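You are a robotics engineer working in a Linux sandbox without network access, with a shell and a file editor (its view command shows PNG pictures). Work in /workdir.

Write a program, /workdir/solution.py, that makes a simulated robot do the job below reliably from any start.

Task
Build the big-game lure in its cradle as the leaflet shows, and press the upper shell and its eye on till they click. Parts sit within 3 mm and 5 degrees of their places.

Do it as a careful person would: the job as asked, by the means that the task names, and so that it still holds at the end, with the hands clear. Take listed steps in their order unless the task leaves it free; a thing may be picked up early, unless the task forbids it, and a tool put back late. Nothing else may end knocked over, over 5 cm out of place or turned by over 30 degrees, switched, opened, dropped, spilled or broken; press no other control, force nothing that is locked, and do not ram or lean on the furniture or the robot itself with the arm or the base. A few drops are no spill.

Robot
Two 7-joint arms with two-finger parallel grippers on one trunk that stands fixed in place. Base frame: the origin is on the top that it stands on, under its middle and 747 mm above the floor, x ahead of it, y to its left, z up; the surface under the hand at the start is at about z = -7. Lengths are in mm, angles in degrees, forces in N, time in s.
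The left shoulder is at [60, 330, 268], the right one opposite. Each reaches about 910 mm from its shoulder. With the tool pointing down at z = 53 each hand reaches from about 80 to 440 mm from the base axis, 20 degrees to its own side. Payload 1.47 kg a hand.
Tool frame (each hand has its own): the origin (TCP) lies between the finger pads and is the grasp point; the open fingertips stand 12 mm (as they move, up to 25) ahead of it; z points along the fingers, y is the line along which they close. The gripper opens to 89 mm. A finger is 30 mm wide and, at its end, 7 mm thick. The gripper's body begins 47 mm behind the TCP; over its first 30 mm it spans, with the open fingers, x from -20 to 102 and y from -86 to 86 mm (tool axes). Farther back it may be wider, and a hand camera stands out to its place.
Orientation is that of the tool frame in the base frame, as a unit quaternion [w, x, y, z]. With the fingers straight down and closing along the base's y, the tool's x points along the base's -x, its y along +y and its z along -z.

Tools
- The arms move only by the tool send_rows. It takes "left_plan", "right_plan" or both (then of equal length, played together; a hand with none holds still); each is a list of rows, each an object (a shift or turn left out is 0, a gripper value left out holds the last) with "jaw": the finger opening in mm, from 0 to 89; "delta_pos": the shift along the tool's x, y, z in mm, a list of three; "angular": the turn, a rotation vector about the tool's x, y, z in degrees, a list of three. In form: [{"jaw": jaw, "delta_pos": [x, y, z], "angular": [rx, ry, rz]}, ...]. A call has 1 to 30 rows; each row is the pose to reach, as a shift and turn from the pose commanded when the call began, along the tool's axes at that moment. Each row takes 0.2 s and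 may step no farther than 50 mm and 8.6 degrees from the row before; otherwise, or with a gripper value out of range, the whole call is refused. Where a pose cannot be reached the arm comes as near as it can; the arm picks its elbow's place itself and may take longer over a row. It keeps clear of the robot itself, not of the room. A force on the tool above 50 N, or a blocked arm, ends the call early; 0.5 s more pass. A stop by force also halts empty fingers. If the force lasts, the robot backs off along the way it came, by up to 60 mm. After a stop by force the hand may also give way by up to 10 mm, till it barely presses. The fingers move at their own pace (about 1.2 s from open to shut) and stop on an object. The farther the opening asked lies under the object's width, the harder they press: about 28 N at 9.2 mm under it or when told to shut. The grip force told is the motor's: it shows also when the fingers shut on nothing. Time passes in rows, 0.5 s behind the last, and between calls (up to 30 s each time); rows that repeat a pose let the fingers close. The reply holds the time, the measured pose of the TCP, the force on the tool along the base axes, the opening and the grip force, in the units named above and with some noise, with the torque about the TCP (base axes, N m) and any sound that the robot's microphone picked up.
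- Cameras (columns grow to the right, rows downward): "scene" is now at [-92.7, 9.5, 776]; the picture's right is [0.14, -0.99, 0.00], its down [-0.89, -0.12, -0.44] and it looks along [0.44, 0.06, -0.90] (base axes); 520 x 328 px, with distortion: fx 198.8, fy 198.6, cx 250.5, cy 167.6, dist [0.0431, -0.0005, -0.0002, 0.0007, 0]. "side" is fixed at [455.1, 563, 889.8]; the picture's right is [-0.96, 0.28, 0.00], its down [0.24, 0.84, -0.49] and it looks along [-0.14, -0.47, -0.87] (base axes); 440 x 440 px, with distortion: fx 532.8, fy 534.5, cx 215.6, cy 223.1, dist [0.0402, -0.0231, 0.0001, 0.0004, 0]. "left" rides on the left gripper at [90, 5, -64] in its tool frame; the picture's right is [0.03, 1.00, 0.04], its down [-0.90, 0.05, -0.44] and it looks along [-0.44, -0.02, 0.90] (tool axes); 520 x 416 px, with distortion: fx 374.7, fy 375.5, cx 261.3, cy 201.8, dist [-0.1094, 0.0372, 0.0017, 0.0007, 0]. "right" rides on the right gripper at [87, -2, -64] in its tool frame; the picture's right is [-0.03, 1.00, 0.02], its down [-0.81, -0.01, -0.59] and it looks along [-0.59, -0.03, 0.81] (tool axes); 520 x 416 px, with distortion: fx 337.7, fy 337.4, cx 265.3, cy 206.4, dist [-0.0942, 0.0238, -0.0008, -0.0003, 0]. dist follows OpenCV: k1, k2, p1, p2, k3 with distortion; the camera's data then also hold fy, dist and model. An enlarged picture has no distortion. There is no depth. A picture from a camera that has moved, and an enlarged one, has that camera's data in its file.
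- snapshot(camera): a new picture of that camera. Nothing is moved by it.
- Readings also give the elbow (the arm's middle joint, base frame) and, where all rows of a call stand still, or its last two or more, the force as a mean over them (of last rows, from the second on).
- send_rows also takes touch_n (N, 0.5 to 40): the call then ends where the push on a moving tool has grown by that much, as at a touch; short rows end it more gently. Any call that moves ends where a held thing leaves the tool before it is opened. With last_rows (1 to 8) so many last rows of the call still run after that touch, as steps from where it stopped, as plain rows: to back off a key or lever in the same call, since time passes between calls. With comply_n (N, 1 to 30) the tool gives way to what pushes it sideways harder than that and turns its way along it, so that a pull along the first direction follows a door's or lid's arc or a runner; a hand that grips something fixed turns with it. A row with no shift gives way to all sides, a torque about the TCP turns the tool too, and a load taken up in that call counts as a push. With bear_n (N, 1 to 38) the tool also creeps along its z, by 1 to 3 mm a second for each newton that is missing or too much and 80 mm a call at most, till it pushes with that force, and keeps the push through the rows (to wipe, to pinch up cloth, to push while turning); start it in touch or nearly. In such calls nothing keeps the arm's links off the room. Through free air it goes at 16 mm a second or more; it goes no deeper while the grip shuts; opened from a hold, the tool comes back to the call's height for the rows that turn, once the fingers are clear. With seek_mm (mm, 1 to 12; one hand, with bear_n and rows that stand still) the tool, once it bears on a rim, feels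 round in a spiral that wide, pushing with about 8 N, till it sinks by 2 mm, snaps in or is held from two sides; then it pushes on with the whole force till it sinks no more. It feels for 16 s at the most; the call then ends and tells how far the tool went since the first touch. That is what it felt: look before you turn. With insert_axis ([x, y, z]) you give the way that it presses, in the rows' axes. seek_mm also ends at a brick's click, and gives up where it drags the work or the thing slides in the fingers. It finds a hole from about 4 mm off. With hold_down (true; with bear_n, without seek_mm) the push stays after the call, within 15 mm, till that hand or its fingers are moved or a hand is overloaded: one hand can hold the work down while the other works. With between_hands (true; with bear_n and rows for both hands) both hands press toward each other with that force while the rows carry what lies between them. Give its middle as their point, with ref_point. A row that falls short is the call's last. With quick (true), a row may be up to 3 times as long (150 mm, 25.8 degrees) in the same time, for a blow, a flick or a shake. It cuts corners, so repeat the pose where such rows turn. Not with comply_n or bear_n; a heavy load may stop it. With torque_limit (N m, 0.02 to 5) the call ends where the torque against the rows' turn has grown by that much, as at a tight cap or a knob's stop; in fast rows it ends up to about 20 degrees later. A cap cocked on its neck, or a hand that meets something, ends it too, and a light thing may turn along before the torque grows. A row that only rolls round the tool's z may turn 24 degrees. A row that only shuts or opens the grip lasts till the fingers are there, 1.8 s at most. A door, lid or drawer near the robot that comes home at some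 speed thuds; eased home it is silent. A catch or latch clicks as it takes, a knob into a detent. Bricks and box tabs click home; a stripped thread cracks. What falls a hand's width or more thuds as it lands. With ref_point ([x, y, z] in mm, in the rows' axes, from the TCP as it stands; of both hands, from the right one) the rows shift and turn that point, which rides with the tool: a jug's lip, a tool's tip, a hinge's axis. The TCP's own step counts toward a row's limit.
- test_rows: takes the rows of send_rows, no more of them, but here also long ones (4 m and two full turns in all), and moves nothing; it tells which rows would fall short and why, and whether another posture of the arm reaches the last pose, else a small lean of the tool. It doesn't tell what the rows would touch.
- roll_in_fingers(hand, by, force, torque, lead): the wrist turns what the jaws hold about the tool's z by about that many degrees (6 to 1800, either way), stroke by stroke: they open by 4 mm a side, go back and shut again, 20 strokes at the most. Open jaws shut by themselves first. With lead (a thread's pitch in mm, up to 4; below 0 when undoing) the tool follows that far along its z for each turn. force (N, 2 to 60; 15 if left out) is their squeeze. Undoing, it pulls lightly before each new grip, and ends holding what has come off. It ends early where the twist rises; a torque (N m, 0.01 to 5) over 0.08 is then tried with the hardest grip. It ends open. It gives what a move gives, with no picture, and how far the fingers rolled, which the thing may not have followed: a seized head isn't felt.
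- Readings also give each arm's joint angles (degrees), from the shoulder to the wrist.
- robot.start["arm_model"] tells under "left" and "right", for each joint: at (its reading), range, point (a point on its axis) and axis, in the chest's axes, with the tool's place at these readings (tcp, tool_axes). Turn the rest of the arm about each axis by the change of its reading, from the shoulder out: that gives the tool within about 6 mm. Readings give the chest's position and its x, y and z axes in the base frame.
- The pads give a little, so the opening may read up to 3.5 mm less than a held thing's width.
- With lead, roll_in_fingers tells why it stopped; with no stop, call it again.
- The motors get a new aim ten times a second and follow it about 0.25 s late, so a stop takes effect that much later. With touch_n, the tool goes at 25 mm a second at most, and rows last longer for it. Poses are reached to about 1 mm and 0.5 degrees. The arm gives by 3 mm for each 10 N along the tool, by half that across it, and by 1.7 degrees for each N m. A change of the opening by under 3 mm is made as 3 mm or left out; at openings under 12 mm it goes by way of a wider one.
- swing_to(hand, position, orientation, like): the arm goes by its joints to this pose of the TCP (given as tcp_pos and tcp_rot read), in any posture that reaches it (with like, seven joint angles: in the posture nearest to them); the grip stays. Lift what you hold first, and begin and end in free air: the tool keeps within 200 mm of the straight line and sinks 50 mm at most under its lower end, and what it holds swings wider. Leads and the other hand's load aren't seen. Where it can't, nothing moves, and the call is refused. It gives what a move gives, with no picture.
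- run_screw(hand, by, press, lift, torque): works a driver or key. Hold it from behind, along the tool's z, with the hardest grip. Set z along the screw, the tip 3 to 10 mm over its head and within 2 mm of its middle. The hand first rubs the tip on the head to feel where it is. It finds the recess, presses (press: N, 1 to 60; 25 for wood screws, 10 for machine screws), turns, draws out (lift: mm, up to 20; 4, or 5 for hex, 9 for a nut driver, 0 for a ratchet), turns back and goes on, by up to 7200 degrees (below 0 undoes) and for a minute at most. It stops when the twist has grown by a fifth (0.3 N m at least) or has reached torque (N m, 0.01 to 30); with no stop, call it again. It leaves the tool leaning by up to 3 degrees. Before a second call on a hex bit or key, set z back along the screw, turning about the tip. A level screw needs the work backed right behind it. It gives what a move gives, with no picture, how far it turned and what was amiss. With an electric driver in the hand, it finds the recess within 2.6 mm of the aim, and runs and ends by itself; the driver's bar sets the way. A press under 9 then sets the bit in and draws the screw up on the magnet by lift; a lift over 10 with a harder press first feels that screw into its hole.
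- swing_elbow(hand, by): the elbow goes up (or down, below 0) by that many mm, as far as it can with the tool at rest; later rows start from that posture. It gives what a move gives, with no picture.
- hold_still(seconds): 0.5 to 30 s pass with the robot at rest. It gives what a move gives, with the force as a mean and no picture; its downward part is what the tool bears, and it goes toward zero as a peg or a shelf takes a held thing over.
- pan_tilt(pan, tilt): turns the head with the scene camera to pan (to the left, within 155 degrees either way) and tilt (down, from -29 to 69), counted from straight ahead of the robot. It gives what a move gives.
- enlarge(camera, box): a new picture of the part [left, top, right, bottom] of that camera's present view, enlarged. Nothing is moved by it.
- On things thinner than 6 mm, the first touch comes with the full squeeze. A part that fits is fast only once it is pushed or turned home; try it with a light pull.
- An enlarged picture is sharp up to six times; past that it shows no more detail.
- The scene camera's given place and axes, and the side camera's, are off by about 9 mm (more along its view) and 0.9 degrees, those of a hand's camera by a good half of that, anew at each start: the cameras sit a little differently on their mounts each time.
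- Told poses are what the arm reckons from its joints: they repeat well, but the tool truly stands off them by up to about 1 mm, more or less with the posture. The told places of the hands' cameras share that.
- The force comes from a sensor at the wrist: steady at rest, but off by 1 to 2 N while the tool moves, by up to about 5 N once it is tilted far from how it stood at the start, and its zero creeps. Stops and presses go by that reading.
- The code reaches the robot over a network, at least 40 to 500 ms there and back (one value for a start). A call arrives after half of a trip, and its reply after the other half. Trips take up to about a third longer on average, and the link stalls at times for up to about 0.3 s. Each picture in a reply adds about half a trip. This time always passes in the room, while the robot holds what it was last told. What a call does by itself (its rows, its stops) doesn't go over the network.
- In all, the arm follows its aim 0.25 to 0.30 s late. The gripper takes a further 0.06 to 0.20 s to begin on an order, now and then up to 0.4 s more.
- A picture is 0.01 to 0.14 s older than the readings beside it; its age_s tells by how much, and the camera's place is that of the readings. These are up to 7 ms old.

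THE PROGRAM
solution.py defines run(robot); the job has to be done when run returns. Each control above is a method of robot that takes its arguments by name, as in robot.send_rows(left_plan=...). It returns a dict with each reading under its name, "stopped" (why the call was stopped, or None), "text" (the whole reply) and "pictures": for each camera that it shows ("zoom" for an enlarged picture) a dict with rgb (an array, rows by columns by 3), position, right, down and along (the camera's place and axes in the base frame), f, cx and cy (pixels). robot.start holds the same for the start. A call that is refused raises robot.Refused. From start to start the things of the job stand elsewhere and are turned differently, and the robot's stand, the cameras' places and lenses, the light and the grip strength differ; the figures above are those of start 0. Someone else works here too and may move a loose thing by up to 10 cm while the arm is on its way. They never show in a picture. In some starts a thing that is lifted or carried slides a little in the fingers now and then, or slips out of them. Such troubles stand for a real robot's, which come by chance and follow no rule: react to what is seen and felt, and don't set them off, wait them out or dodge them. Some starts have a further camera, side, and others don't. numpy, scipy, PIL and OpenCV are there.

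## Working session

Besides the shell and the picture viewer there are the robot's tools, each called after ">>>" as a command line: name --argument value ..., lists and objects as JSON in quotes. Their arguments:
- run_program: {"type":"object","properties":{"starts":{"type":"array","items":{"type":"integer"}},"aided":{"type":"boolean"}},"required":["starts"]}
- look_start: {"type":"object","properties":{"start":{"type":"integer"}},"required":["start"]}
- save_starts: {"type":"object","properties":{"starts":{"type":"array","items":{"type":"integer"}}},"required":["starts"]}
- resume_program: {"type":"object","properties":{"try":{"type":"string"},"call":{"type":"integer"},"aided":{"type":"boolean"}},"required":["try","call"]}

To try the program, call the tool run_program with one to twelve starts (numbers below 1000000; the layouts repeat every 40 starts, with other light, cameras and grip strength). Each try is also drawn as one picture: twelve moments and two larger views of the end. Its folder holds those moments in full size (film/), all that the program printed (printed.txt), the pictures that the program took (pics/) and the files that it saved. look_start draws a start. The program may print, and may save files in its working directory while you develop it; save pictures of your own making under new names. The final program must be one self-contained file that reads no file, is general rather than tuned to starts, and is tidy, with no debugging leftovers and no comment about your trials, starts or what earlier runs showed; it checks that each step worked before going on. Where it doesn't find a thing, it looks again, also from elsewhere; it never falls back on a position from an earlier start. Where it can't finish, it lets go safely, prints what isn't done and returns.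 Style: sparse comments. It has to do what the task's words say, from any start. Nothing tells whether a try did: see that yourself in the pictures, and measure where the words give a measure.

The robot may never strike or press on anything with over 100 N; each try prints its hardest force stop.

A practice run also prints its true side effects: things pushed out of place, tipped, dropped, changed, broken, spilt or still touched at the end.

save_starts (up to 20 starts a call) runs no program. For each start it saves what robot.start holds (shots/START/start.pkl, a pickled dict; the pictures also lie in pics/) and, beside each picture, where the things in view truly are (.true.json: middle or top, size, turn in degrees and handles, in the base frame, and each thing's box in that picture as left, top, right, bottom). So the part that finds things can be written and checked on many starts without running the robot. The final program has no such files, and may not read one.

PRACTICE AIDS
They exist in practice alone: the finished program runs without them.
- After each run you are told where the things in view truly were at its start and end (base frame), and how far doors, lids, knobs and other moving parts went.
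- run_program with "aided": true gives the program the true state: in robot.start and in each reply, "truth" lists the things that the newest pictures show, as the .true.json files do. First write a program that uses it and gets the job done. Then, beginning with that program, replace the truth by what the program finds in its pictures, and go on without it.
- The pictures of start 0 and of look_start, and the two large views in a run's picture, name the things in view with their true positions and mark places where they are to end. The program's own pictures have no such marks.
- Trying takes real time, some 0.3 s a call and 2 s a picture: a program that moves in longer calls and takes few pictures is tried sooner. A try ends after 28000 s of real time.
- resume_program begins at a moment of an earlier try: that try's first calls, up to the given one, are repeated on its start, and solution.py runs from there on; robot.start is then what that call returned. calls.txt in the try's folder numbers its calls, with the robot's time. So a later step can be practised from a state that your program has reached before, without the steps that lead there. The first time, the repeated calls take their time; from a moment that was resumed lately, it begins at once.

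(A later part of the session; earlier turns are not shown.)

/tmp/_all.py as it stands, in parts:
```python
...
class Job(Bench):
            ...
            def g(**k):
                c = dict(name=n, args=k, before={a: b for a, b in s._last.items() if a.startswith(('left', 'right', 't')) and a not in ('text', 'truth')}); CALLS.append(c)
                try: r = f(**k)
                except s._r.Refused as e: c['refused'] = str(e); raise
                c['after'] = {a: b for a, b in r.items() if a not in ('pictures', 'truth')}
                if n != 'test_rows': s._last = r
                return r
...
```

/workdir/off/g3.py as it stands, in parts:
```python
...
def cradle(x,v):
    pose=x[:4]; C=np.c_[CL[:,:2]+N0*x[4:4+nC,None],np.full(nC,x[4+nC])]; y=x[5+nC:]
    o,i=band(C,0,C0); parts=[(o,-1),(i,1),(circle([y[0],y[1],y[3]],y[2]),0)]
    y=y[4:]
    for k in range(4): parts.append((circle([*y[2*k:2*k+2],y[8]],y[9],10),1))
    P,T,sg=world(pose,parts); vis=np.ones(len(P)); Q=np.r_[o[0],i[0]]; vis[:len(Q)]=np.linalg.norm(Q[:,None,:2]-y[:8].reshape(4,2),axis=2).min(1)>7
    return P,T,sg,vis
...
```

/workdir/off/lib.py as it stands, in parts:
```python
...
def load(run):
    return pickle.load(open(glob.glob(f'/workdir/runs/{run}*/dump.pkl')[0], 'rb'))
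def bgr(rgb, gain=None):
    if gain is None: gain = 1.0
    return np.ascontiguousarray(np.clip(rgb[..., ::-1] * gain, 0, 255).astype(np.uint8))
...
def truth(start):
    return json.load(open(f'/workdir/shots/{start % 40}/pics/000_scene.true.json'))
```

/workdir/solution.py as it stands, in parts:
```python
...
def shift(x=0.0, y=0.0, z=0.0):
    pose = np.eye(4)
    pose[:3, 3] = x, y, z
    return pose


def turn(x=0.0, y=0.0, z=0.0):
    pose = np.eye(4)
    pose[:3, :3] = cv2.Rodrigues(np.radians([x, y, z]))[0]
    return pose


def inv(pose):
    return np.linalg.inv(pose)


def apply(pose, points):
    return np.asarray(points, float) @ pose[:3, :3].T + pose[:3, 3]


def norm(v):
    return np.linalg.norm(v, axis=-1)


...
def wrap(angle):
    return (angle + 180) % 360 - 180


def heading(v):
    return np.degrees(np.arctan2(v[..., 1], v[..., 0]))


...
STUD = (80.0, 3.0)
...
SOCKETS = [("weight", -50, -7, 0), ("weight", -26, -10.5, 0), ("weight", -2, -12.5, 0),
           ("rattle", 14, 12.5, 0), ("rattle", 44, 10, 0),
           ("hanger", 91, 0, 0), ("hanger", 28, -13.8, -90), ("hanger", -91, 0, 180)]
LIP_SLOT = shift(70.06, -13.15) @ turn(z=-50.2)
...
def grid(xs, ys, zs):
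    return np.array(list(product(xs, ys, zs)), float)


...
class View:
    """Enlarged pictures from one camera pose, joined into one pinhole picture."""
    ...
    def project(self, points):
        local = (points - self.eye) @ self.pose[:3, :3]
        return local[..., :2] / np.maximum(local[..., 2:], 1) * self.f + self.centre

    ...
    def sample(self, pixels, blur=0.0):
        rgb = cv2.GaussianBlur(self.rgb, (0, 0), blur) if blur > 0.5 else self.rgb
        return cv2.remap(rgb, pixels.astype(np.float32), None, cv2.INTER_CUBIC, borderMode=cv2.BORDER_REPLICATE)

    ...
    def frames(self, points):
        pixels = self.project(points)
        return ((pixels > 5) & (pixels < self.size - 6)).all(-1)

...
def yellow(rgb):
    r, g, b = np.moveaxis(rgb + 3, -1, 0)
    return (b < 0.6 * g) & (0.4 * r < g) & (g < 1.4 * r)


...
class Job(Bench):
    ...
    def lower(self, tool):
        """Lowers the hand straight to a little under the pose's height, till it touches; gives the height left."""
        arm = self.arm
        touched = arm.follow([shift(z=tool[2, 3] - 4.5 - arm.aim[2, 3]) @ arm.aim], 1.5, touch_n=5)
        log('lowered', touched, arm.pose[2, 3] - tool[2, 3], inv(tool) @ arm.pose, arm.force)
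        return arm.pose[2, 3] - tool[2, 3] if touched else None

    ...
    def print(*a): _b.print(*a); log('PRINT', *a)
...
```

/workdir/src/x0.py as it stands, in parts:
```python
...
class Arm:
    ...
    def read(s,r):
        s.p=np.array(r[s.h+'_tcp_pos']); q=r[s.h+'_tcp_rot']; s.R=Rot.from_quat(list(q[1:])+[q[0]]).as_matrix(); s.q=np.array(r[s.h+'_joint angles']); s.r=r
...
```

>>> run_program --starts '[4025,4031]' --aided true

```text
start 4025: the program ran to its end; ended at 1101 s after 933 calls; force stops 0; side effects: none; picture: runs/037_start4025/film.png
truly, at the start (base frame, mm): lure cradle middle [254.0, -244.0, 8.0], turned -97.0 degrees; lower lure shell middle [336.0, 63.0, 13.0], turned -84.0 degrees; brass weight middle [322.0, -500.0, -2.0], turned 76.0 degrees; brass weight middle [270.0, -423.0, 5.0], turned -110.0 degrees; brass weight middle [210.0, -476.0, 13.0], turned -82.0 degrees; lure rattle middle [308.0, -444.0, 13.0], turned 71.0 degrees; lure rattle middle [224.0, -452.0, 16.0], turned 108.0 degrees; hook hanger middle [207.0, -622.0, 12.0], turned -43.0 degrees; hook hanger middle [229.0, -509.0, 12.0], turned 119.0 degrees; hook hanger middle [133.0, -535.0, 12.0], turned 84.0 degrees; diving lip middle [279.0, -581.0, 17.0], turned -110.0 degrees; upper lure shell middle [243.0, 96.0, 10.0], turned -101.0 degrees; lure eye middle [142.0, -601.0, 11.0], turned -100.0 degrees; folded orange t-shirt middle [-23.0, -767.0, 22.0], turned -96.0 degrees; lure leaflet middle [509.0, -326.0, 123.0], turned -97.0 degrees; folded orange t-shirt middle [-13.0, -764.0, 1.0], turned -98.0 degrees
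truly, at the end (base frame, mm): lure cradle middle [254.0, -244.0, 8.0], turned -97.0 degrees; lower lure shell middle [263.0, -246.0, 26.0], turned -97.0 degrees; brass weight middle [250.0, -242.0, 29.0], turned -113.0 degrees; brass weight middle [262.0, -192.0, 29.0], turned -51.0 degrees; brass weight middle [255.0, -217.0, 29.0], turned -60.0 degrees; lure rattle middle [275.0, -263.0, 29.0], turned 84.0 degrees; lure rattle middle [268.0, -294.0, 29.0], turned 161.0 degrees; hook hanger middle [277.0, -138.0, 28.0], turned 82.0 degrees; hook hanger middle [233.0, -272.0, 28.0], turned 173.0 degrees; hook hanger middle [249.0, -354.0, 28.0], turned -97.0 degrees; diving lip middle [226.0, -328.0, 30.0], turned -147.0 degrees; upper lure shell middle [263.0, -246.0, 42.0], turned -97.0 degrees; lure eye middle [256.0, -331.0, 53.0], turned 34.0 degrees; lure fittings board middle [212.0, -530.0, 0.0], turned -100.0 degrees; lure body board middle [282.0, 82.0, -5.0], turned -101.0 degrees; orange t-shirt middle [249.0, -812.0, 23.0], its own corners (two of the hem, then the upper outer ends) [[244.0, -891.0, -8.0], [244.0, -818.0, -8.0], [353.0, -774.0, -8.0], [166.0, -857.0, -8.0]], the middle of its top edge [281.0, -731.0, -4.0], 21% lying open
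Trying again: the left arm finds no way.
Trying again: the left arm finds no way.
Trying again: the left arm finds no way.
The lure is built.

start 4031: the program ran to its end; ended at 877 s after 568 calls; force stops 0; side effects: none; picture: runs/037_start4031/film.png
truly, at the start (base frame, mm): lure cradle middle [226.0, -94.0, 11.0], turned 157.0 degrees; lower lure shell middle [247.0, 195.0, 16.0], turned 83.0 degrees; brass weight middle [245.0, -376.0, 18.0], turned 64.0 degrees; brass weight middle [177.0, -236.0, 8.0], turned 175.0 degrees; brass weight middle [311.0, -264.0, 18.0], turned -169.0 degrees; lure rattle middle [279.0, -313.0, 18.0], turned -34.0 degrees; lure rattle middle [159.0, -293.0, 18.0], turned -125.0 degrees; hook hanger middle [243.0, -308.0, 17.0], turned 172.0 degrees; hook hanger middle [243.0, -337.0, 17.0], turned 134.0 degrees; hook hanger middle [215.0, -424.0, 17.0], turned 44.0 degrees; diving lip middle [277.0, -410.0, 22.0], turned -97.0 degrees; upper lure shell middle [317.0, 143.0, 15.0], turned 70.0 degrees; lure eye middle [160.0, -423.0, 18.0], turned -97.0 degrees; lure leaflet middle [563.0, 8.0, 129.0], turned -113.0 degrees; folded orange t-shirt middle [-28.0, -576.0, 27.0], turned -100.0 degrees; orange t-shirt middle [240.0, -639.0, 28.0], its own corners (two of the hem, then the upper outer ends) [[230.0, -717.0, -3.0], [235.0, -645.0, -3.0], [346.0, -609.0, -3.0], [155.0, -678.0, -3.0]], the middle of its top edge [278.0, -561.0, 1.0], 21% lying open
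truly, at the end (base frame, mm): lure cradle middle [226.0, -94.0, 11.0], turned 157.0 degrees; lower lure shell middle [223.0, -102.0, 26.0], turned 158.0 degrees; brass weight middle [250.0, -101.0, 30.0], turned -133.0 degrees; brass weight middle [230.0, -91.0, 30.0], turned 144.0 degrees; brass weight middle [269.0, -113.0, 30.0], turned -140.0 degrees; lure rattle middle [207.0, -108.0, 30.0], turned 92.0 degrees; lure rattle middle [182.0, -95.0, 30.0], turned -7.0 degrees; hook hanger middle [135.0, -66.0, 29.0], turned 158.0 degrees; hook hanger middle [208.0, -71.0, 29.0], turned 68.0 degrees; hook hanger middle [311.0, -137.0, 29.0], turned -22.0 degrees; diving lip middle [163.0, -51.0, 30.0], turned 106.0 degrees; upper lure shell middle [223.0, -102.0, 40.0], turned 158.0 degrees; lure eye middle [153.0, -76.0, 50.0], turned 127.0 degrees; lure fittings board middle [225.0, -353.0, 6.0], turned -97.0 degrees; lure body board middle [296.0, 215.0, 0.0], turned -97.0 degrees; orange t-shirt middle [240.0, -639.0, 28.0], its own corners (two of the hem, then the upper outer ends) [[230.0, -717.0, -3.0], [235.0, -645.0, -3.0], [346.0, -609.0, -3.0], [155.0, -678.0, -3.0]], the middle of its top edge [278.0, -561.0, 1.0], 21% lying open
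The lure is built.
```

```bash
cd /workdir && cp bak/solution_final_036.py solution.py; L=runs/037_start4025/log.txt; echo "FLIP count: $(grep -c FLIP $L) / $(grep -c FLIP runs/037_start4031/log.txt); no move: $(grep -c 'no move' $L) / $(grep -c 'no move' runs/037_start4031/log.txt)"; head -3 $L | cut -c1-150; grep -E "plan (lower|upper)|PRINT" $L | cut -c1-200; n=$(grep -n "finds no way" $L | head -1 | cut -d: -f1); p=$(head -$n $L | grep -n " gripped" | tail -1 | cut -d: -f1); sed -n "$p,$((p+12))p" $L | grep -v "no swing" | cut -c1-210; awk '$2>=436 && $2<=470 {printf "%s:%s ", int($2), substr($4,1,4)}' runs/036_start4031/calls.txt; grep -E " plan .* left" runs/037_start4031/log.txt | cut -c1-180
```

```text
FLIP count: 0 / 0; no move: 102 / 0
0 room [404.05 -281.51 -5.00|0.0 0.0 -6.0] [   0.99   -0.11    0.   -644.22    0.11    0.99    0.   -465.32] [-621.02 -130.71]
16 room [400.91 -311.35 -5.00|0.0 0.0 -6.0] [   0.99   -0.11    0.   -643.5     0.11    0.99    0.   -469.08] [-621.43 -134.4 ]
21 wall [   0.11    0.99    0.   -469.08] [12. 14. 16. 18. 20. 22.]
200 plan lower shell left 0.04 tool [336.94 47.46 28.08|179.6 -0.1 -84.0] grip [16.04 0.00 9.96|180.0 0.0 0.0] put [260.62 -261.09 41.09|-180.0 0.0 -97.0]
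220 plan lower shell left 0.05 tool [337.39 47.09 28.74|179.8 -0.1 -84.0] grip [16.04 0.00 9.96|180.0 0.0 0.0] put [260.62 -261.09 41.09|-180.0 0.0 -97.0]
250 PRINT Trying again: the left arm finds no way.
282 plan lower shell left 3.22 tool [338.40 46.30 28.64|-179.9 -0.2 95.9] grip [16.04 -0.00 9.96|180.0 0.0 180.0] put [260.62 -261.09 40.33|180.0 0.0 83.0]
290 plan lower shell left 3.24 tool [338.56 47.42 27.99|-179.9 0.1 95.9] grip [16.04 -0.00 9.96|180.0 0.0 180.0] put [260.62 -261.09 41.09|180.0 0.0 83.0]
820 plan upper shell left 1.51 tool [236.87 64.93 22.77|179.7 -0.1 -100.7] grip [32.09 0.00 22.46|180.0 0.0 0.0] put [260.14 -276.30 53.03|180.0 0.0 -96.5]
829 plan upper shell left 1.61 tool [236.70 64.74 22.47|179.9 0.0 -100.6] grip [32.09 0.00 22.46|180.0 0.0 0.0] put [260.14 -276.30 53.78|180.0 0.0 -96.5]
858 PRINT Trying again: the left arm finds no way.
893 plan upper shell left 3.84 tool [239.25 75.75 25.07|179.8 10.1 -100.9] grip [19.68 0.00 24.84|180.0 10.0 0.0] put [261.55 -263.97 55.40|180.0 10.0 -96.5]
901 plan upper shell left 3.86 tool [239.01 75.91 24.80|179.8 10.0 -101.0] grip [19.68 0.00 24.84|180.0 10.0 0.0] put [261.55 -263.97 56.16|180.0 10.0 -96.5]
932 PRINT Trying again: the left arm finds no way.
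964 plan upper shell left 6.92 tool [237.37 63.13 22.35|-179.9 0.1 78.9] grip [32.09 -0.00 22.46|180.0 0.0 180.0] put [260.14 -276.30 53.03|-180.0 0.0 83.5]
974 plan upper shell left 6.96 tool [237.26 63.52 22.19|-179.9 0.1 79.2] grip [32.09 -0.00 22.46|180.0 0.0 180.0] put [260.14 -276.30 53.78|-180.0 0.0 83.5]
1101 PRINT The lure is built.
230 gripped 59.60 59.36 from 75.36 off [-0.00 -0.01 -0.36|0.1 0.3 0.0] [-0.3  0.   0.9]
232 weight 0.70
232 TEST 6 left hand would fall short: row 5, 6 (row 5: the arm would meet the other arm; short by 42.0 mm and 1.0 degrees; no clear posture reaches the last pose from her
232 swing refused
232 no move [141.02 -291.84 146.06|-180.0 0.0 -97.0] False   [-46.  -1.  -0. 142.   1.  39.  38.] [-72.  35. -14.  82.   9.  64.   9.]
232 TEST 5 left hand would fall short: row 5 (row 5: the arm would meet the other arm; short by 60.0 mm and 2.0 degrees; no clear posture reaches the last pose from here; 
232 swing refused
232 no move [171.28 -250.20 146.06|-180.0 0.0 -97.0] False   [-46.  -1.  -0. 142.   1.  39.  38.] [-68.  28. -14.  94.   8.  59.  13.]
232 TEST 5 left hand would fall short: row 5 (row 5: the arm would meet the other arm; short by 28.0 mm and 1.0 degrees; no clear posture reaches the last pose from here; 
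232 swing refused
232 no move [196.10 -253.22 96.06|-180.0 0.0 -97.0] False   [-46.  -1.  -0. 142.   1.  39.  38.] [-67.  33. -12.  94.   8.  53.  15.]
232 TEST 6 left hand would fall short: row 5, 6 (row 5: the arm would meet the other arm; short by 21.0 mm and 1.0 degrees; no clear posture reaches the last pose from her
232 swing refused
436:send 439:send 440:send 442:send 443:enla 444:test 448:test 451:swin 452:swin 452:test 452:test 453:test 453:test 453:test 454:test 454:test 454:test 455:test 455:test 455:test 456:test 456:test 456:test 457:test 457:test 457:test 458:test 458:test 458:test 459:test 460:test 460:test 460:test 461:test 462:send 462:test 463:test 464:send 464:test 464:test 465:test 465:test 465:test 466:test 466:test 466:test 467:test 467:test 467:test 468:test 469:test 469:test 469:test 210 plan lower shell left 2.07 tool [249.00 208.98 32.46|179.7 -0.0 -96.2] grip [13.98 -0.00 11.35|180.0 0.0 180.0] put [210.08 -95.73 42.16|180.0 0.0 -22.3]
232 plan lower shell left 2.06 tool [249.07 209.05 32.20|179.8 0.1 -96.3] grip [13.98 -0.00 11.35|180.0 0.0 180.0] put [210.08 -95.73 42.16|180.0 0.0 -22.3]
727 plan upper shell left 0.68 tool [322.00 156.23 28.40|179.7 0.3 70.7] grip [13.98 0.00 23.85|180.0 0.0 0.0] put [211.84 -96.27 54.70|180.0 0.0 157.4]
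737 plan upper shell left 0.67 tool [322.19 156.16 28.68|179.8 0.1 70.6] grip [13.98 0.00 23.85|180.0 0.0 0.0] put [211.84 -96.27 54.71|180.0 0.0 157.4]
```

```bash
cd /workdir && md5sum solution.py
```

```text
5811f980486ddc2272f3ee72b298ca8a  solution.py
```

>>> run_program --starts '[4041,4044,4047,4060,4079,4072,4049,4058]'

```text
start 4041: the program ran to its end; ended at 811 s after 603 calls; force stops 0; side effects: none; picture: runs/038_start4041/film.png
truly, at the start (base frame, mm): lure cradle middle [277.0, 68.0, 10.0], turned 119.0 degrees; lower lure shell middle [294.0, 450.0, 16.0], turned 112.0 degrees; brass weight middle [433.0, -177.0, 16.0], turned -8.0 degrees; brass weight middle [265.0, -246.0, 7.0], turned -126.0 degrees; brass weight middle [233.0, -162.0, 1.0], turned 111.0 degrees; lure rattle middle [400.0, -287.0, 16.0], turned -103.0 degrees; lure rattle middle [380.0, -85.0, 16.0], turned -135.0 degrees; hook hanger middle [353.0, -124.0, 15.0], turned 126.0 degrees; hook hanger middle [443.0, -245.0, 15.0], turned 124.0 degrees; hook hanger middle [380.0, -233.0, 15.0], turned 111.0 degrees; diving lip middle [429.0, -249.0, 20.0], turned -74.0 degrees; upper lure shell middle [187.0, 391.0, 14.0], turned -77.0 degrees; lure eye middle [327.0, -297.0, 15.0], turned -73.0 degrees; lure leaflet middle [555.0, 189.0, 127.0], turned -90.0 degrees; orange t-shirt middle [467.0, -462.0, 26.0], its own corners (two of the hem, then the upper outer ends) [[486.0, -539.0, -4.0], [464.0, -470.0, -4.0], [555.0, -396.0, -5.0], [402.0, -530.0, -5.0]], the middle of its top edge [474.0, -376.0, -1.0], 21% lying open; lure fittings board middle [356.0, -202.0, 4.0], turned -73.0 degrees
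truly, at the end (base frame, mm): lure cradle middle [277.0, 68.0, 10.0], turned 119.0 degrees; lower lure shell middle [271.0, 64.0, 27.0], turned 118.0 degrees; brass weight middle [301.0, 23.0, 30.0], turned 28.0 degrees; brass weight middle [292.0, 46.0, 30.0], turned -99.0 degrees; brass weight middle [283.0, 68.0, 30.0], turned 73.0 degrees; lure rattle middle [241.0, 98.0, 30.0], turned -15.0 degrees; lure rattle middle [253.0, 70.0, 30.0], turned -150.0 degrees; hook hanger middle [222.0, 153.0, 29.0], turned 118.0 degrees; hook hanger middle [319.0, -26.0, 29.0], turned -61.0 degrees; hook hanger middle [279.0, 100.0, 29.0], turned 29.0 degrees; diving lip middle [255.0, 147.0, 31.0], turned 69.0 degrees; upper lure shell middle [271.0, 64.0, 42.0], turned 118.0 degrees; lure eye middle [230.0, 133.0, 52.0], turned -29.0 degrees; folded orange t-shirt middle [194.0, -500.0, 25.0], turned -78.0 degrees; lure body board middle [255.0, 392.0, -1.0], turned -75.0 degrees; folded orange t-shirt middle [203.0, -494.0, 4.0], turned -81.0 degrees
The lure is built.

start 4044: the program ran to its end; ended at 849 s after 662 calls; force stops 0; side effects: none; picture: runs/038_start4044/film.png
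truly, at the start (base frame, mm): lure cradle middle [266.0, -196.0, 15.0], turned 105.0 degrees; lower lure shell middle [164.0, 161.0, 19.0], turned 126.0 degrees; brass weight middle [425.0, -451.0, 20.0], turned -44.0 degrees; brass weight middle [309.0, -407.0, 20.0], turned -106.0 degrees; brass weight middle [311.0, -368.0, 20.0], turned -100.0 degrees; lure rattle middle [395.0, -356.0, 20.0], turned 33.0 degrees; lure rattle middle [350.0, -392.0, 23.0], turned 167.0 degrees; hook hanger middle [436.0, -526.0, 19.0], turned 9.0 degrees; hook hanger middle [269.0, -489.0, 11.0], turned 108.0 degrees; hook hanger middle [375.0, -454.0, 19.0], turned -168.0 degrees; diving lip middle [408.0, -515.0, 24.0], turned -85.0 degrees; upper lure shell middle [319.0, 118.0, 18.0], turned 96.0 degrees; lure eye middle [324.0, -542.0, 18.0], turned -79.0 degrees; lure leaflet middle [581.0, -129.0, 131.0], turned -85.0 degrees; lure fittings board middle [359.0, -455.0, 7.0], turned -79.0 degrees; lure body board middle [265.0, 112.0, 2.0], turned -84.0 degrees
truly, at the end (base frame, mm): lure cradle middle [266.0, -196.0, 15.0], turned 105.0 degrees; lower lure shell middle [258.0, -197.0, 32.0], turned 106.0 degrees; brass weight middle [271.0, -196.0, 36.0], turned 77.0 degrees; brass weight middle [276.0, -220.0, 36.0], turned 15.0 degrees; brass weight middle [279.0, -246.0, 36.0], turned -64.0 degrees; lure rattle middle [241.0, -186.0, 36.0], turned 42.0 degrees; lure rattle middle [235.0, -155.0, 36.0], turned -102.0 degrees; hook hanger middle [287.0, -300.0, 35.0], turned -74.0 degrees; hook hanger middle [229.0, -93.0, 35.0], turned 106.0 degrees; hook hanger middle [275.0, -161.0, 35.0], turned 15.0 degrees; diving lip middle [261.0, -106.0, 37.0], turned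 57.0 degrees; upper lure shell middle [258.0, -197.0, 49.0], turned 106.0 degrees; lure eye middle [232.0, -116.0, 59.0], turned 14.0 degrees; lure fittings board middle [359.0, -455.0, 7.0], turned -79.0 degrees; folded orange t-shirt middle [188.0, -758.0, 29.0], turned -80.0 degrees; folded orange t-shirt middle [198.0, -752.0, 8.0], turned -83.0 degrees
Trying again: the part slipped out of the fingers.
Trying again: the upper shell is not in the hand as it should be.
The lure is built.

start 4047: the program ran to its end; ended at 760 s after 541 calls; force stops 0; side effects: none; picture: runs/038_start4047/film.png
truly, at the start (base frame, mm): lure cradle middle [282.0, -155.0, 16.0], turned -22.0 degrees; lower lure shell middle [210.0, 175.0, 22.0], turned -75.0 degrees; brass weight middle [506.0, -508.0, 23.0], turned 160.0 degrees; brass weight middle [428.0, -527.0, 23.0], turned -93.0 degrees; brass weight middle [334.0, -350.0, 23.0], turned -102.0 degrees; lure rattle middle [496.0, -438.0, 23.0], turned 128.0 degrees; lure rattle middle [366.0, -434.0, 23.0], turned -165.0 degrees; hook hanger middle [319.0, -416.0, 12.0], turned 12.0 degrees; hook hanger middle [458.0, -355.0, 21.0], turned 119.0 degrees; hook hanger middle [440.0, -473.0, 21.0], turned -109.0 degrees; diving lip middle [464.0, -456.0, 26.0], turned -82.0 degrees; upper lure shell middle [329.0, 193.0, 20.0], turned 141.0 degrees; lure eye middle [377.0, -526.0, 22.0], turned -72.0 degrees; lure leaflet middle [595.0, -74.0, 132.0], turned -74.0 degrees; lure fittings board middle [409.0, -431.0, 10.0], turned -72.0 degrees; folded orange t-shirt middle [267.0, -730.0, 31.0], turned -75.0 degrees
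truly, at the end (base frame, mm): lure cradle middle [282.0, -155.0, 16.0], turned -22.0 degrees; lower lure shell middle [286.0, -147.0, 33.0], turned -22.0 degrees; brass weight middle [257.0, -146.0, 36.0], turned 147.0 degrees; brass weight middle [280.0, -158.0, 36.0], turned -94.0 degrees; brass weight middle [235.0, -134.0, 36.0], turned -46.0 degrees; lure rattle middle [332.0, -154.0, 36.0], turned 130.0 degrees; lure rattle middle [304.0, -141.0, 36.0], turned -109.0 degrees; hook hanger middle [383.0, -186.0, 35.0], turned -22.0 degrees; hook hanger middle [303.0, -181.0, 35.0], turned -113.0 degrees; hook hanger middle [189.0, -107.0, 35.0], turned 157.0 degrees; diving lip middle [352.0, -203.0, 37.0], turned -75.0 degrees; upper lure shell middle [286.0, -147.0, 48.0], turned -22.0 degrees; lure eye middle [363.0, -175.0, 59.0], turned -7.0 degrees; folded orange t-shirt middle [267.0, -730.0, 31.0], turned -75.0 degrees; lure fittings board middle [409.0, -431.0, 10.0], turned -72.0 degrees; lure body board middle [265.0, 185.0, 4.0], turned -75.0 degrees
The lure is built.

start 4060: the program ran to its end; ended at 954 s after 608 calls; force stops 0; side effects: none; picture: runs/038_start4060/film.png
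truly, at the start (base frame, mm): lure cradle middle [223.0, 136.0, 10.0], turned 9.0 degrees; lower lure shell middle [179.0, 421.0, 16.0], turned 102.0 degrees; brass weight middle [258.0, -145.0, 7.0], turned -169.0 degrees; brass weight middle [338.0, -136.0, 16.0], turned -83.0 degrees; brass weight middle [264.0, -254.0, 1.0], turned 86.0 degrees; lure rattle middle [463.0, -287.0, 7.0], turned -115.0 degrees; lure rattle middle [386.0, -98.0, 7.0], turned 4.0 degrees; hook hanger middle [415.0, -196.0, 18.0], turned 180.0 degrees; hook hanger middle [319.0, -338.0, 6.0], turned -104.0 degrees; hook hanger middle [355.0, -276.0, 15.0], turned -52.0 degrees; diving lip middle [410.0, -296.0, 20.0], turned -78.0 degrees; upper lure shell middle [284.0, 398.0, 14.0], turned 124.0 degrees; lure eye middle [304.0, -292.0, 15.0], turned 69.0 degrees; lure leaflet middle [556.0, 69.0, 128.0], turned -79.0 degrees; lure fittings board middle [364.0, -221.0, 5.0], turned -93.0 degrees; orange t-shirt middle [484.0, -473.0, 27.0], its own corners (two of the hem, then the upper outer ends) [[504.0, -549.0, -3.0], [481.0, -481.0, -3.0], [571.0, -405.0, -4.0], [419.0, -542.0, -4.0]], the middle of its top edge [489.0, -387.0, 0.0], 21% lying open
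truly, at the end (base frame, mm): lure cradle middle [223.0, 136.0, 10.0], turned 9.0 degrees; lower lure shell middle [223.0, 144.0, 26.0], turned 9.0 degrees; brass weight middle [178.0, 130.0, 29.0], turned -130.0 degrees; brass weight middle [200.0, 131.0, 29.0], turned -113.0 degrees; brass weight middle [223.0, 132.0, 29.0], turned -102.0 degrees; lure rattle middle [234.0, 157.0, 29.0], turned -58.0 degrees; lure rattle middle [262.0, 160.0, 29.0], turned -21.0 degrees; hook hanger middle [129.0, 129.0, 28.0], turned -171.0 degrees; hook hanger middle [252.0, 125.0, 28.0], turned -81.0 degrees; hook hanger middle [316.0, 159.0, 28.0], turned 10.0 degrees; diving lip middle [301.0, 132.0, 30.0], turned -42.0 degrees; upper lure shell middle [223.0, 144.0, 40.0], turned 9.0 degrees; lure eye middle [296.0, 158.0, 49.0], turned 126.0 degrees; folded orange t-shirt middle [211.0, -515.0, 26.0], turned -77.0 degrees; lure body board middle [253.0, 366.0, 0.0], turned -72.0 degrees; folded orange t-shirt middle [220.0, -509.0, 5.0], turned -80.0 degrees
The lure is built.

start 4079: the program ran to its end; ended at 831 s after 581 calls; force stops 0; side effects: none; picture: runs/038_start4079/film.png
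truly, at the start (base frame, mm): lure cradle middle [271.0, 52.0, 8.0], turned -8.0 degrees; lower lure shell middle [411.0, 268.0, 14.0], turned -97.0 degrees; brass weight middle [219.0, -276.0, 15.0], turned -30.0 degrees; brass weight middle [328.0, -273.0, 15.0], turned -94.0 degrees; brass weight middle [199.0, -307.0, 6.0], turned 90.0 degrees; lure rattle middle [275.0, -287.0, 15.0], turned -166.0 degrees; lure rattle middle [371.0, -340.0, 15.0], turned 49.0 degrees; hook hanger middle [283.0, -256.0, 14.0], turned -170.0 degrees; hook hanger middle [221.0, -198.0, 4.0], turned 88.0 degrees; hook hanger middle [282.0, -403.0, 14.0], turned -35.0 degrees; diving lip middle [347.0, -372.0, 19.0], turned -91.0 degrees; upper lure shell middle [291.0, 253.0, 12.0], turned -72.0 degrees; lure eye middle [238.0, -398.0, 14.0], turned -91.0 degrees; orange t-shirt middle [323.0, -588.0, 25.0], its own corners (two of the hem, then the upper outer ends) [[319.0, -667.0, -5.0], [318.0, -595.0, -5.0], [426.0, -551.0, -6.0], [241.0, -634.0, -6.0]], the middle of its top edge [355.0, -508.0, -2.0], 21% lying open; lure leaflet middle [547.0, -117.0, 126.0], turned -102.0 degrees; lure fittings board middle [293.0, -322.0, 3.0], turned -91.0 degrees
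truly, at the end (base frame, mm): lure cradle middle [271.0, 52.0, 8.0], turned -8.0 degrees; lower lure shell middle [272.0, 60.0, 24.0], turned -8.0 degrees; brass weight middle [246.0, 54.0, 27.0], turned 76.0 degrees; brass weight middle [224.0, 61.0, 27.0], turned -53.0 degrees; brass weight middle [268.0, 49.0, 27.0], turned -153.0 degrees; lure rattle middle [315.0, 64.0, 27.0], turned 56.0 degrees; lure rattle middle [287.0, 70.0, 27.0], turned -116.0 degrees; hook hanger middle [367.0, 47.0, 26.0], turned -8.0 degrees; hook hanger middle [177.0, 74.0, 26.0], turned 172.0 degrees; hook hanger middle [295.0, 34.0, 26.0], turned -99.0 degrees; diving lip middle [344.0, 26.0, 28.0], turned -58.0 degrees; upper lure shell middle [272.0, 60.0, 38.0], turned -8.0 degrees; lure eye middle [347.0, 53.0, 48.0], turned -79.0 degrees; orange t-shirt middle [323.0, -588.0, 25.0], its own corners (two of the hem, then the upper outer ends) [[319.0, -667.0, -5.0], [318.0, -595.0, -5.0], [426.0, -551.0, -6.0], [241.0, -634.0, -6.0]], the middle of its top edge [355.0, -508.0, -2.0], 21% lying open; lure fittings board middle [293.0, -323.0, 3.0], turned -91.0 degrees; lure body board middle [364.0, 266.0, -2.0], turned -75.0 degrees
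The lure is built.

start 4072: the program ran to its end; ended at 989 s after 700 calls; force stops 0; side effects: none; picture: runs/038_start4072/film.png
truly, at the start (base frame, mm): lure cradle middle [249.0, -112.0, 11.0], turned -19.0 degrees; lower lure shell middle [358.0, 181.0, 17.0], turned -104.0 degrees; brass weight middle [210.0, -302.0, 8.0], turned -69.0 degrees; brass weight middle [303.0, -498.0, 17.0], turned 172.0 degrees; brass weight middle [146.0, -481.0, 8.0], turned 46.0 degrees; lure rattle middle [244.0, -462.0, 17.0], turned -118.0 degrees; lure rattle middle [192.0, -358.0, 18.0], turned -13.0 degrees; hook hanger middle [279.0, -532.0, 7.0], turned -91.0 degrees; hook hanger middle [152.0, -412.0, 7.0], turned 76.0 degrees; hook hanger middle [219.0, -526.0, 7.0], turned -54.0 degrees; diving lip middle [279.0, -463.0, 21.0], turned -103.0 degrees; upper lure shell middle [230.0, 192.0, 15.0], turned -91.0 degrees; lure eye middle [185.0, -486.0, 15.0], turned -92.0 degrees; lure leaflet middle [547.0, -69.0, 127.0], turned -90.0 degrees; folded orange t-shirt middle [6.0, -661.0, 26.0], turned -95.0 degrees; folded orange t-shirt middle [17.0, -658.0, 4.0], turned -97.0 degrees
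truly, at the end (base frame, mm): lure cradle middle [249.0, -112.0, 11.0], turned -19.0 degrees; lower lure shell middle [253.0, -103.0, 28.0], turned -19.0 degrees; brass weight middle [246.0, -115.0, 32.0], turned 41.0 degrees; brass weight middle [201.0, -93.0, 32.0], turned -84.0 degrees; brass weight middle [224.0, -105.0, 32.0], turned 71.0 degrees; lure rattle middle [271.0, -96.0, 32.0], turned -27.0 degrees; lure rattle middle [299.0, -109.0, 32.0], turned 135.0 degrees; hook hanger middle [272.0, -137.0, 31.0], turned -109.0 degrees; hook hanger middle [152.0, -68.0, 31.0], turned 160.0 degrees; hook hanger middle [353.0, -139.0, 31.0], turned -19.0 degrees; diving lip middle [323.0, -157.0, 33.0], turned -71.0 degrees; upper lure shell middle [253.0, -103.0, 44.0], turned -19.0 degrees; lure eye middle [333.0, -128.0, 55.0], turned 155.0 degrees; lure fittings board middle [243.0, -411.0, 4.0], turned -92.0 degrees; lure body board middle [303.0, 205.0, -1.0], turned -90.0 degrees; orange t-shirt middle [280.0, -701.0, 26.0], its own corners (two of the hem, then the upper outer ends) [[276.0, -780.0, -4.0], [275.0, -708.0, -4.0], [382.0, -662.0, -5.0], [198.0, -748.0, -5.0]], the middle of its top edge [310.0, -620.0, -1.0], 21% lying open
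Trying again: the part slipped out of the fingers.
The lure is built.

start 4049: the program ran to its end; ended at 910 s after 666 calls; force stops 0; side effects: none; picture: runs/038_start4049/film.png
truly, at the start (base frame, mm): lure cradle middle [264.0, -46.0, 14.0], turned -161.0 degrees; lower lure shell middle [167.0, 154.0, 19.0], turned -82.0 degrees; brass weight middle [413.0, -264.0, 11.0], turned 178.0 degrees; brass weight middle [252.0, -320.0, 11.0], turned -67.0 degrees; brass weight middle [287.0, -326.0, 20.0], turned -90.0 degrees; lure rattle middle [379.0, -207.0, 11.0], turned 93.0 degrees; lure rattle middle [330.0, -383.0, 20.0], turned 16.0 degrees; hook hanger middle [427.0, -337.0, 19.0], turned -1.0 degrees; hook hanger middle [370.0, -363.0, 19.0], turned -155.0 degrees; hook hanger middle [339.0, -295.0, 19.0], turned 143.0 degrees; diving lip middle [415.0, -361.0, 24.0], turned -72.0 degrees; upper lure shell middle [291.0, 256.0, 17.0], turned 109.0 degrees; lure eye middle [310.0, -415.0, 19.0], turned 94.0 degrees; lure leaflet middle [561.0, 66.0, 132.0], turned -75.0 degrees; lure fittings board middle [343.0, -331.0, 9.0], turned -76.0 degrees; orange t-shirt middle [463.0, -588.0, 31.0], its own corners (two of the hem, then the upper outer ends) [[482.0, -665.0, 1.0], [460.0, -596.0, 1.0], [550.0, -522.0, 0.0], [397.0, -656.0, 0.0]], the middle of its top edge [469.0, -502.0, 4.0], 21% lying open
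truly, at the end (base frame, mm): lure cradle middle [264.0, -46.0, 14.0], turned -161.0 degrees; lower lure shell middle [266.0, -53.0, 29.0], turned -161.0 degrees; brass weight middle [308.0, -31.0, 33.0], turned -130.0 degrees; brass weight middle [264.0, -41.0, 33.0], turned -56.0 degrees; brass weight middle [286.0, -35.0, 33.0], turned 86.0 degrees; lure rattle middle [230.0, -75.0, 33.0], turned 88.0 degrees; lure rattle middle [257.0, -68.0, 33.0], turned 99.0 degrees; hook hanger middle [355.0, -22.0, 32.0], turned 18.0 degrees; hook hanger middle [234.0, -40.0, 32.0], turned 109.0 degrees; hook hanger middle [177.0, -83.0, 32.0], turned -161.0 degrees; diving lip middle [188.0, -54.0, 33.0], turned 148.0 degrees; upper lure shell middle [266.0, -53.0, 44.0], turned -161.0 degrees; lure eye middle [197.0, -79.0, 53.0], turned 179.0 degrees; folded orange t-shirt middle [189.0, -627.0, 30.0], turned -78.0 degrees; lure body board middle [236.0, 242.0, 3.0], turned -76.0 degrees; lure fittings board middle [342.0, -331.0, 9.0], turned -76.0 degrees
Trying again: the part slipped out of the fingers.
Trying again: the right arm did not arrive (out of reach).
The lure is built.

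start 4058: the program ran to its end; ended at 1045 s after 765 calls; force stops 1, the hardest at 50 N; side effects: none; picture: runs/038_start4058/film.png
truly, at the start (base frame, mm): lure cradle middle [261.0, 58.0, 6.0], turned 41.0 degrees; lower lure shell middle [272.0, 334.0, 11.0], turned -86.0 degrees; brass weight middle [339.0, -361.0, 13.0], turned 17.0 degrees; brass weight middle [260.0, -347.0, 13.0], turned -144.0 degrees; brass weight middle [329.0, -376.0, 13.0], turned -109.0 degrees; lure rattle middle [251.0, -290.0, 13.0], turned -101.0 degrees; lure rattle middle [218.0, -210.0, 13.0], turned -136.0 degrees; hook hanger middle [194.0, -278.0, 12.0], turned -108.0 degrees; hook hanger middle [268.0, -161.0, 12.0], turned -178.0 degrees; diving lip middle [323.0, -328.0, 17.0], turned -101.0 degrees; upper lure shell middle [386.0, 352.0, 9.0], turned -82.0 degrees; lure eye middle [206.0, -335.0, 13.0], turned -101.0 degrees; lure leaflet middle [562.0, 102.0, 123.0], turned -97.0 degrees; orange t-shirt middle [312.0, -549.0, 23.0], its own corners (two of the hem, then the upper outer ends) [[309.0, -628.0, -8.0], [307.0, -556.0, -8.0], [415.0, -511.0, -8.0], [230.0, -596.0, -8.0]], the middle of its top edge [343.0, -469.0, -4.0], 21% lying open; lure fittings board middle [278.0, -263.0, 1.0], turned -101.0 degrees
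truly, at the end (base frame, mm): lure cradle middle [261.0, 58.0, 6.0], turned 41.0 degrees; lower lure shell middle [257.0, 63.0, 22.0], turned 41.0 degrees; brass weight middle [245.0, 39.0, 25.0], turned 65.0 degrees; brass weight middle [263.0, 53.0, 25.0], turned 21.0 degrees; brass weight middle [226.0, 27.0, 25.0], turned -82.0 degrees; lure rattle middle [260.0, 81.0, 25.0], turned -150.0 degrees; lure rattle middle [283.0, 98.0, 25.0], turned -93.0 degrees; hook hanger middle [184.0, 0.0, 24.0], turned -140.0 degrees; hook hanger middle [331.0, 126.0, 24.0], turned 41.0 degrees; diving lip middle [332.0, 95.0, 26.0], turned -8.0 degrees; upper lure shell middle [257.0, 63.0, 36.0], turned 41.0 degrees; lure eye middle [313.0, 115.0, 46.0], turned -16.0 degrees; orange t-shirt middle [312.0, -549.0, 23.0], its own corners (two of the hem, then the upper outer ends) [[309.0, -628.0, -8.0], [307.0, -556.0, -8.0], [415.0, -511.0, -8.0], [230.0, -596.0, -8.0]], the middle of its top edge [343.0, -469.0, -4.0], 21% lying open; lure body board middle [327.0, 338.0, -5.0], turned -91.0 degrees; lure fittings board middle [278.0, -263.0, 1.0], turned -101.0 degrees; folded orange t-shirt middle [39.0, -508.0, 22.0], turned -95.0 degrees
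Trying again: the part slipped out of the fingers.
Trying again: the part slipped out of the fingers.
Trying again: the part slipped out of the fingers.
The lure is built.
```

```bash
cd /workdir; cat > off/t_end.py <<'EOF'
exec(open('/workdir/off/lib.py').read())
# start: cradle(x,y,z,yaw), lower(x,y,z,yaw), upper z, eye(x,y,z), lip(x,y,yaw), hangers(x,y,yaw), weights+rattles(x,y)
E = {
4013: ((258,-2,14,-178),(258,-10,31,-179),47,(174,-14,58),(174,16,129),[(366,-8,1),(228,16,89),(151,-12,-179)],[(311,-1),(260,4),(286,2),(244,-23),(212,-21)]),
4017: ((195,38,12,180),(195,30,28,180),42,(120,27,51),(120,54,128),[(169,52,90),(100,30,180),(290,30,-1)],[(197,42),(241,37),(219,40),(182,19),(154,20)]),
4029: ((330,30,13,-89),(338,31,29,-88),43,(343,-43,52),(317,-44,-139),[(316,4,-178),(341,-63,-88),(335,125,93)],[(330,77),(328,55),(326,32),(350,18),(349,-9)]),
4025: ((254,-244,8,-97),(263,-244,26,-97),42,(257,-330,53),(226,-327,-147),[(276,-136,85),(234,-271,171),(251,-352,-97)],[(251,-241),(262,-190),(256,-215),(275,-261),(269,-292)]),
4028: ((281,-13,9,-153),(284,-19,27,-153),42,(211,-61,53),(197,-33,156),[(246,-10,117),(189,-68,-153),(378,29,27)],[(281,-7),(304,3),(328,12),(248,-50),(277,-37)]),
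4031: ((226,-94,11,157),(224,-101,26,158),40,(154,-75,50),(164,-49,107),[(136,-65,157),(208,-70,68),(311,-137,-21)],[(250,-101),(230,-91),(269,-113),(207,-107),(182,-94)]),
4002: ((278,3,12,-102),(287,2,28,-102),42,(274,-73,52),(247,-68,-151),[(259,-19,168),(267,-92,-103),(306,97,78)],[(282,29),(290,50),(288,-41),(296,-13)]),
4035: ((258,-1,16,-41),(265,6,33,-41),49,(330,-48,60),(311,-70,-92),[(345,-65,-41),(270,-33,-131),(185,76,139)],[(255,-3),(221,35),(237,16),(285,6),(307,-17)]),
4041: ((277,68,10,119),(271,64,27,118),42,(230,133,52),(255,147,69),[(222,153,118),(319,-26,-61),(279,100,29)],[(301,23),(292,46),(283,68),(241,98),(253,70)]),
4044: ((266,-196,15,105),(258,-197,32,106),49,(232,-116,59),(261,-106,57),[(287,-300,-74),(229,-93,106),(275,-161,15)],[(271,-196),(276,-220),(279,-246),(241,-186),(235,-155)]),
4047: ((282,-155,16,-22),(286,-147,33,-22),48,(363,-175,59),(352,-203,-75),[(383,-186,-22),(303,-181,-113),(189,-107,157)],[(257,-146),(280,-158),(235,-134),(332,-154),(304,-141)]),
4060: ((223,136,10,9),(223,144,26,9),40,(296,158,49),(301,132,-42),[(129,129,-171),(252,125,-81),(316,159,10)],[(178,130),(200,131),(223,132),(234,157),(262,160)]),
4079: ((271,52,8,-8),(272,60,24,-8),38,(347,53,48),(344,26,-58),[(367,47,-8),(177,74,172),(295,34,-99)],[(246,54),(224,61),(268,49),(315,64),(287,70)]),
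4072: ((249,-112,11,-19),(253,-103,28,-19),44,(333,-128,55),(323,-157,-71),[(272,-137,-109),(152,-68,160),(353,-139,-19)],[(246,-115),(201,-93),(224,-105),(271,-96),(299,-109)]),
4049: ((264,-46,14,-161),(266,-53,29,-161),44,(197,-79,53),(188,-54,148),[(355,-22,18),(234,-40,109),(177,-83,-161)],[(308,-31),(264,-41),(286,-35),(230,-75),(257,-68)]),
4058: ((261,58,6,41),(257,63,22,41),36,(313,115,46),(332,95,-8),[(184,0,-140),(331,126,41)],[(245,39),(263,53),(226,27),(260,81),(283,98)]),
}
for n, (c, l, uz, eye, lip, hs, cs) in E.items():
    s = [t for t in truth(n)['things'] if 'cradle' in t['name']][0]['size'][0] / 270
    home = shift(*c[:2]) @ turn(z=c[3]) @ shift(0, 8.6 * s); L = shift(*l[:2]) @ turn(z=l[3]); loc = lambda p: apply(inv(L), [*p[:2], 0])[:2]
    socks = np.array([(x, y) for k, x, y, _ in SOCKETS if k != 'hanger']) * s
    hang = [(np.array([x + 10.3 * np.cos(np.radians(a)), y + 10.3 * np.sin(np.radians(a))]) * s, a) for k, x, y, a in SOCKETS if k == 'hanger']
    hh = [min((norm(loc(h) - p), abs(wrap(h[2] - l[3] - a))) for p, a in hang) for h in hs]
    print(n, 'shell %.1fmm %d°' % (norm((L - home)[:2, 3]), abs(wrap(l[3] - c[3]))), '| cyl %.1f' % max(norm(socks - loc(p)).min() for p in cs), '| hang %.1f %.0f°' % tuple(np.max(hh, 0)), '| lip', (loc(lip) / s).round(1), '%.0f°' % wrap(lip[2] - l[3] - heading(LIP_SLOT[:3, 0])), '| eye %.1f' % norm(loc(eye) - np.multiply(STUD, s)), '| z', round((uz - l[2]) / s, 1), round((eye[2] - l[2]) / s, 1))
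EOF
python3 off/t_end.py; python3 - <<'EOF'
exec(open('/workdir/off/lib.py').read())
import os
ims = []
for run, c, yaw, s in (('036_start4002', (287, 2, 36), -102, .94), ('038_start4058', (257, 63, 30), 41, .95)):
    L = shift(*c) @ turn(z=yaw); got = []
    for f in sorted(glob.glob(f'runs/{run}/pics/*_zoom.json')):
        pic = json.load(open(f)); pic['rgb'] = cv2.imread(f[:-4] + 'png')[..., ::-1]; v = View([pic])
        if v.frames(apply(L, grid((-55, 50), (-25, 20), [0]))).all() and v.eye[2] < 400:
            flat = v.sample(v.project(apply(L, grid(np.arange(-120, 120, .4), np.arange(-50, 50, .4), [0])).reshape(600, 250, 3)))
            got.append((yellow(flat[140:330, 85:135]).mean() * (flat[330:430, 125:175, 0] > 1.8 * flat[330:430, 125:175, 1]).mean() > 0.05, bgr(np.rot90(flat))))
    ims += [np.hstack([[g for ok, g in got if ok][-1], got[-1][1]])]
cv2.imwrite('v/end.png', np.vstack(ims))
EOF
md5sum solution.py; cmp solution.py runs/038_start4058/solution.py && echo same
```

```text
4013 shell 1.1mm 1° | cyl 0.8 | hang 1.0 2° | lip [ 78.9 -25.9] -2° | eye 0.9 | z 15.1 25.5
4017 shell 0.0mm 0° | cyl 0.8 | hang 0.5 1° | lip [ 80.4 -25.7] -2° | eye 0.4 | z 15.0 24.6
4029 shell 0.9mm 1° | cyl 0.6 | hang 0.7 1° | lip [ 80.2 -25.5] -1° | eye 0.4 | z 15.1 24.8
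4025 shell 1.1mm 0° | cyl 1.3 | hang 1.3 2° | lip [ 81.2 -24.9] 0° | eye 1.4 | z 14.9 25.2
4028 shell 2.3mm 0° | cyl 1.2 | hang 0.9 0° | lip [ 80.  -25.8] -1° | eye 1.2 | z 14.3 24.8
4031 shell 1.2mm 1° | cyl 0.9 | hang 0.9 1° | lip [ 80.5 -27.6] -1° | eye 0.7 | z 15.0 25.7
4002 shell 1.2mm 0° | cyl 0.9 | hang 1.4 1° | lip [ 81.  -25.9] 1° | eye 0.2 | z 14.8 25.3
4035 shell 1.1mm 0° | cyl 0.6 | hang 1.2 0° | lip [ 80.4 -25.8] -1° | eye 1.3 | z 15.2 25.7
4041 shell 1.6mm 1° | cyl 0.6 | hang 1.5 1° | lip [ 80.5 -24.7] 1° | eye 0.8 | z 14.9 24.9
4044 shell 1.6mm 1° | cyl 0.7 | hang 1.0 1° | lip [ 81.8 -26.4] 1° | eye 0.6 | z 16.0 25.5
4047 shell 0.7mm 0° | cyl 1.0 | hang 1.0 1° | lip [ 79.8 -26.4] -3° | eye 0.5 | z 14.6 25.3
4060 shell 1.3mm 0° | cyl 0.8 | hang 1.0 1° | lip [ 80.9 -25.9] -1° | eye 0.4 | z 15.1 24.7
4079 shell 0.1mm 0° | cyl 1.0 | hang 0.7 1° | lip [ 80.5 -25. ] 0° | eye 0.7 | z 14.8 25.4
4072 shell 1.2mm 0° | cyl 1.2 | hang 1.6 1° | lip [ 80.2 -27.1] -2° | eye 0.8 | z 15.3 25.9
4049 shell 0.8mm 0° | cyl 1.0 | hang 0.7 1° | lip [ 79.7 -26.3] -1° | eye 0.9 | z 16.1 25.8
4058 shell 1.8mm 0° | cyl 0.8 | hang 1.1 1° | lip [ 81.2 -26.2] 1° | eye 0.4 | z 14.7 25.1
5811f980486ddc2272f3ee72b298ca8a  solution.py
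sameTraceback (most recent call last):
  File "<stdin>", line 11, in <module>
IndexError: list index out of range
```

View /workdir/v/end.png

```text
The path /workdir/v/end.png does not exist. Please provide a valid path.
```

```bash
cd /workdir; python3 - <<'EOF'
exec(open('/workdir/off/lib.py').read())
ims = []
for run, c, yaw in (('036_start4002', (287, 2, 36), -102), ('038_start4058', (257, 63, 30), 41)):
    L = shift(*c) @ turn(z=yaw); got = []
    for f in sorted(glob.glob(f'runs/{run}/pics/*_zoom.json')):
        pic = json.load(open(f)); pic['rgb'] = cv2.imread(f[:-4] + 'png')[..., ::-1]; v = View([pic])
        pts = apply(L, grid(np.arange(-120, 120, .5), np.arange(-50, 50, .5), [0])).reshape(480, 200, 3)
        if v.eye[2] < 400 and v.frames(pts).mean() > 0.3:
            flat = v.sample(v.project(pts)) * v.frames(pts)[..., None]
            gold = yellow(flat[130:250, 70:100]).mean(); red = (flat[255:335, 110:135, 0] > 1.8 * flat[255:335, 110:135, 1] + 10).mean()
            got.append((gold, red, bgr(np.rot90(flat))))
    both = [g for g in got if g[0] > 0.15 and g[1] > 0.05] or got
    print(run, len(got), len(both))
    ims.append(np.hstack([g[2] for g in (both * 2)[-2:]]))
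cv2.imwrite('v/end.png', np.vstack(ims))
EOF
```

```text
036_start4002 43 4
038_start4058 53 3
```

View /workdir/v/end.png

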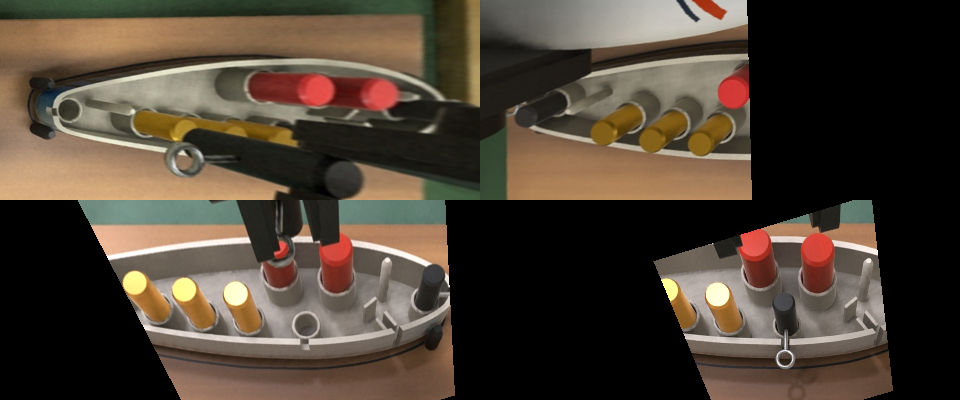

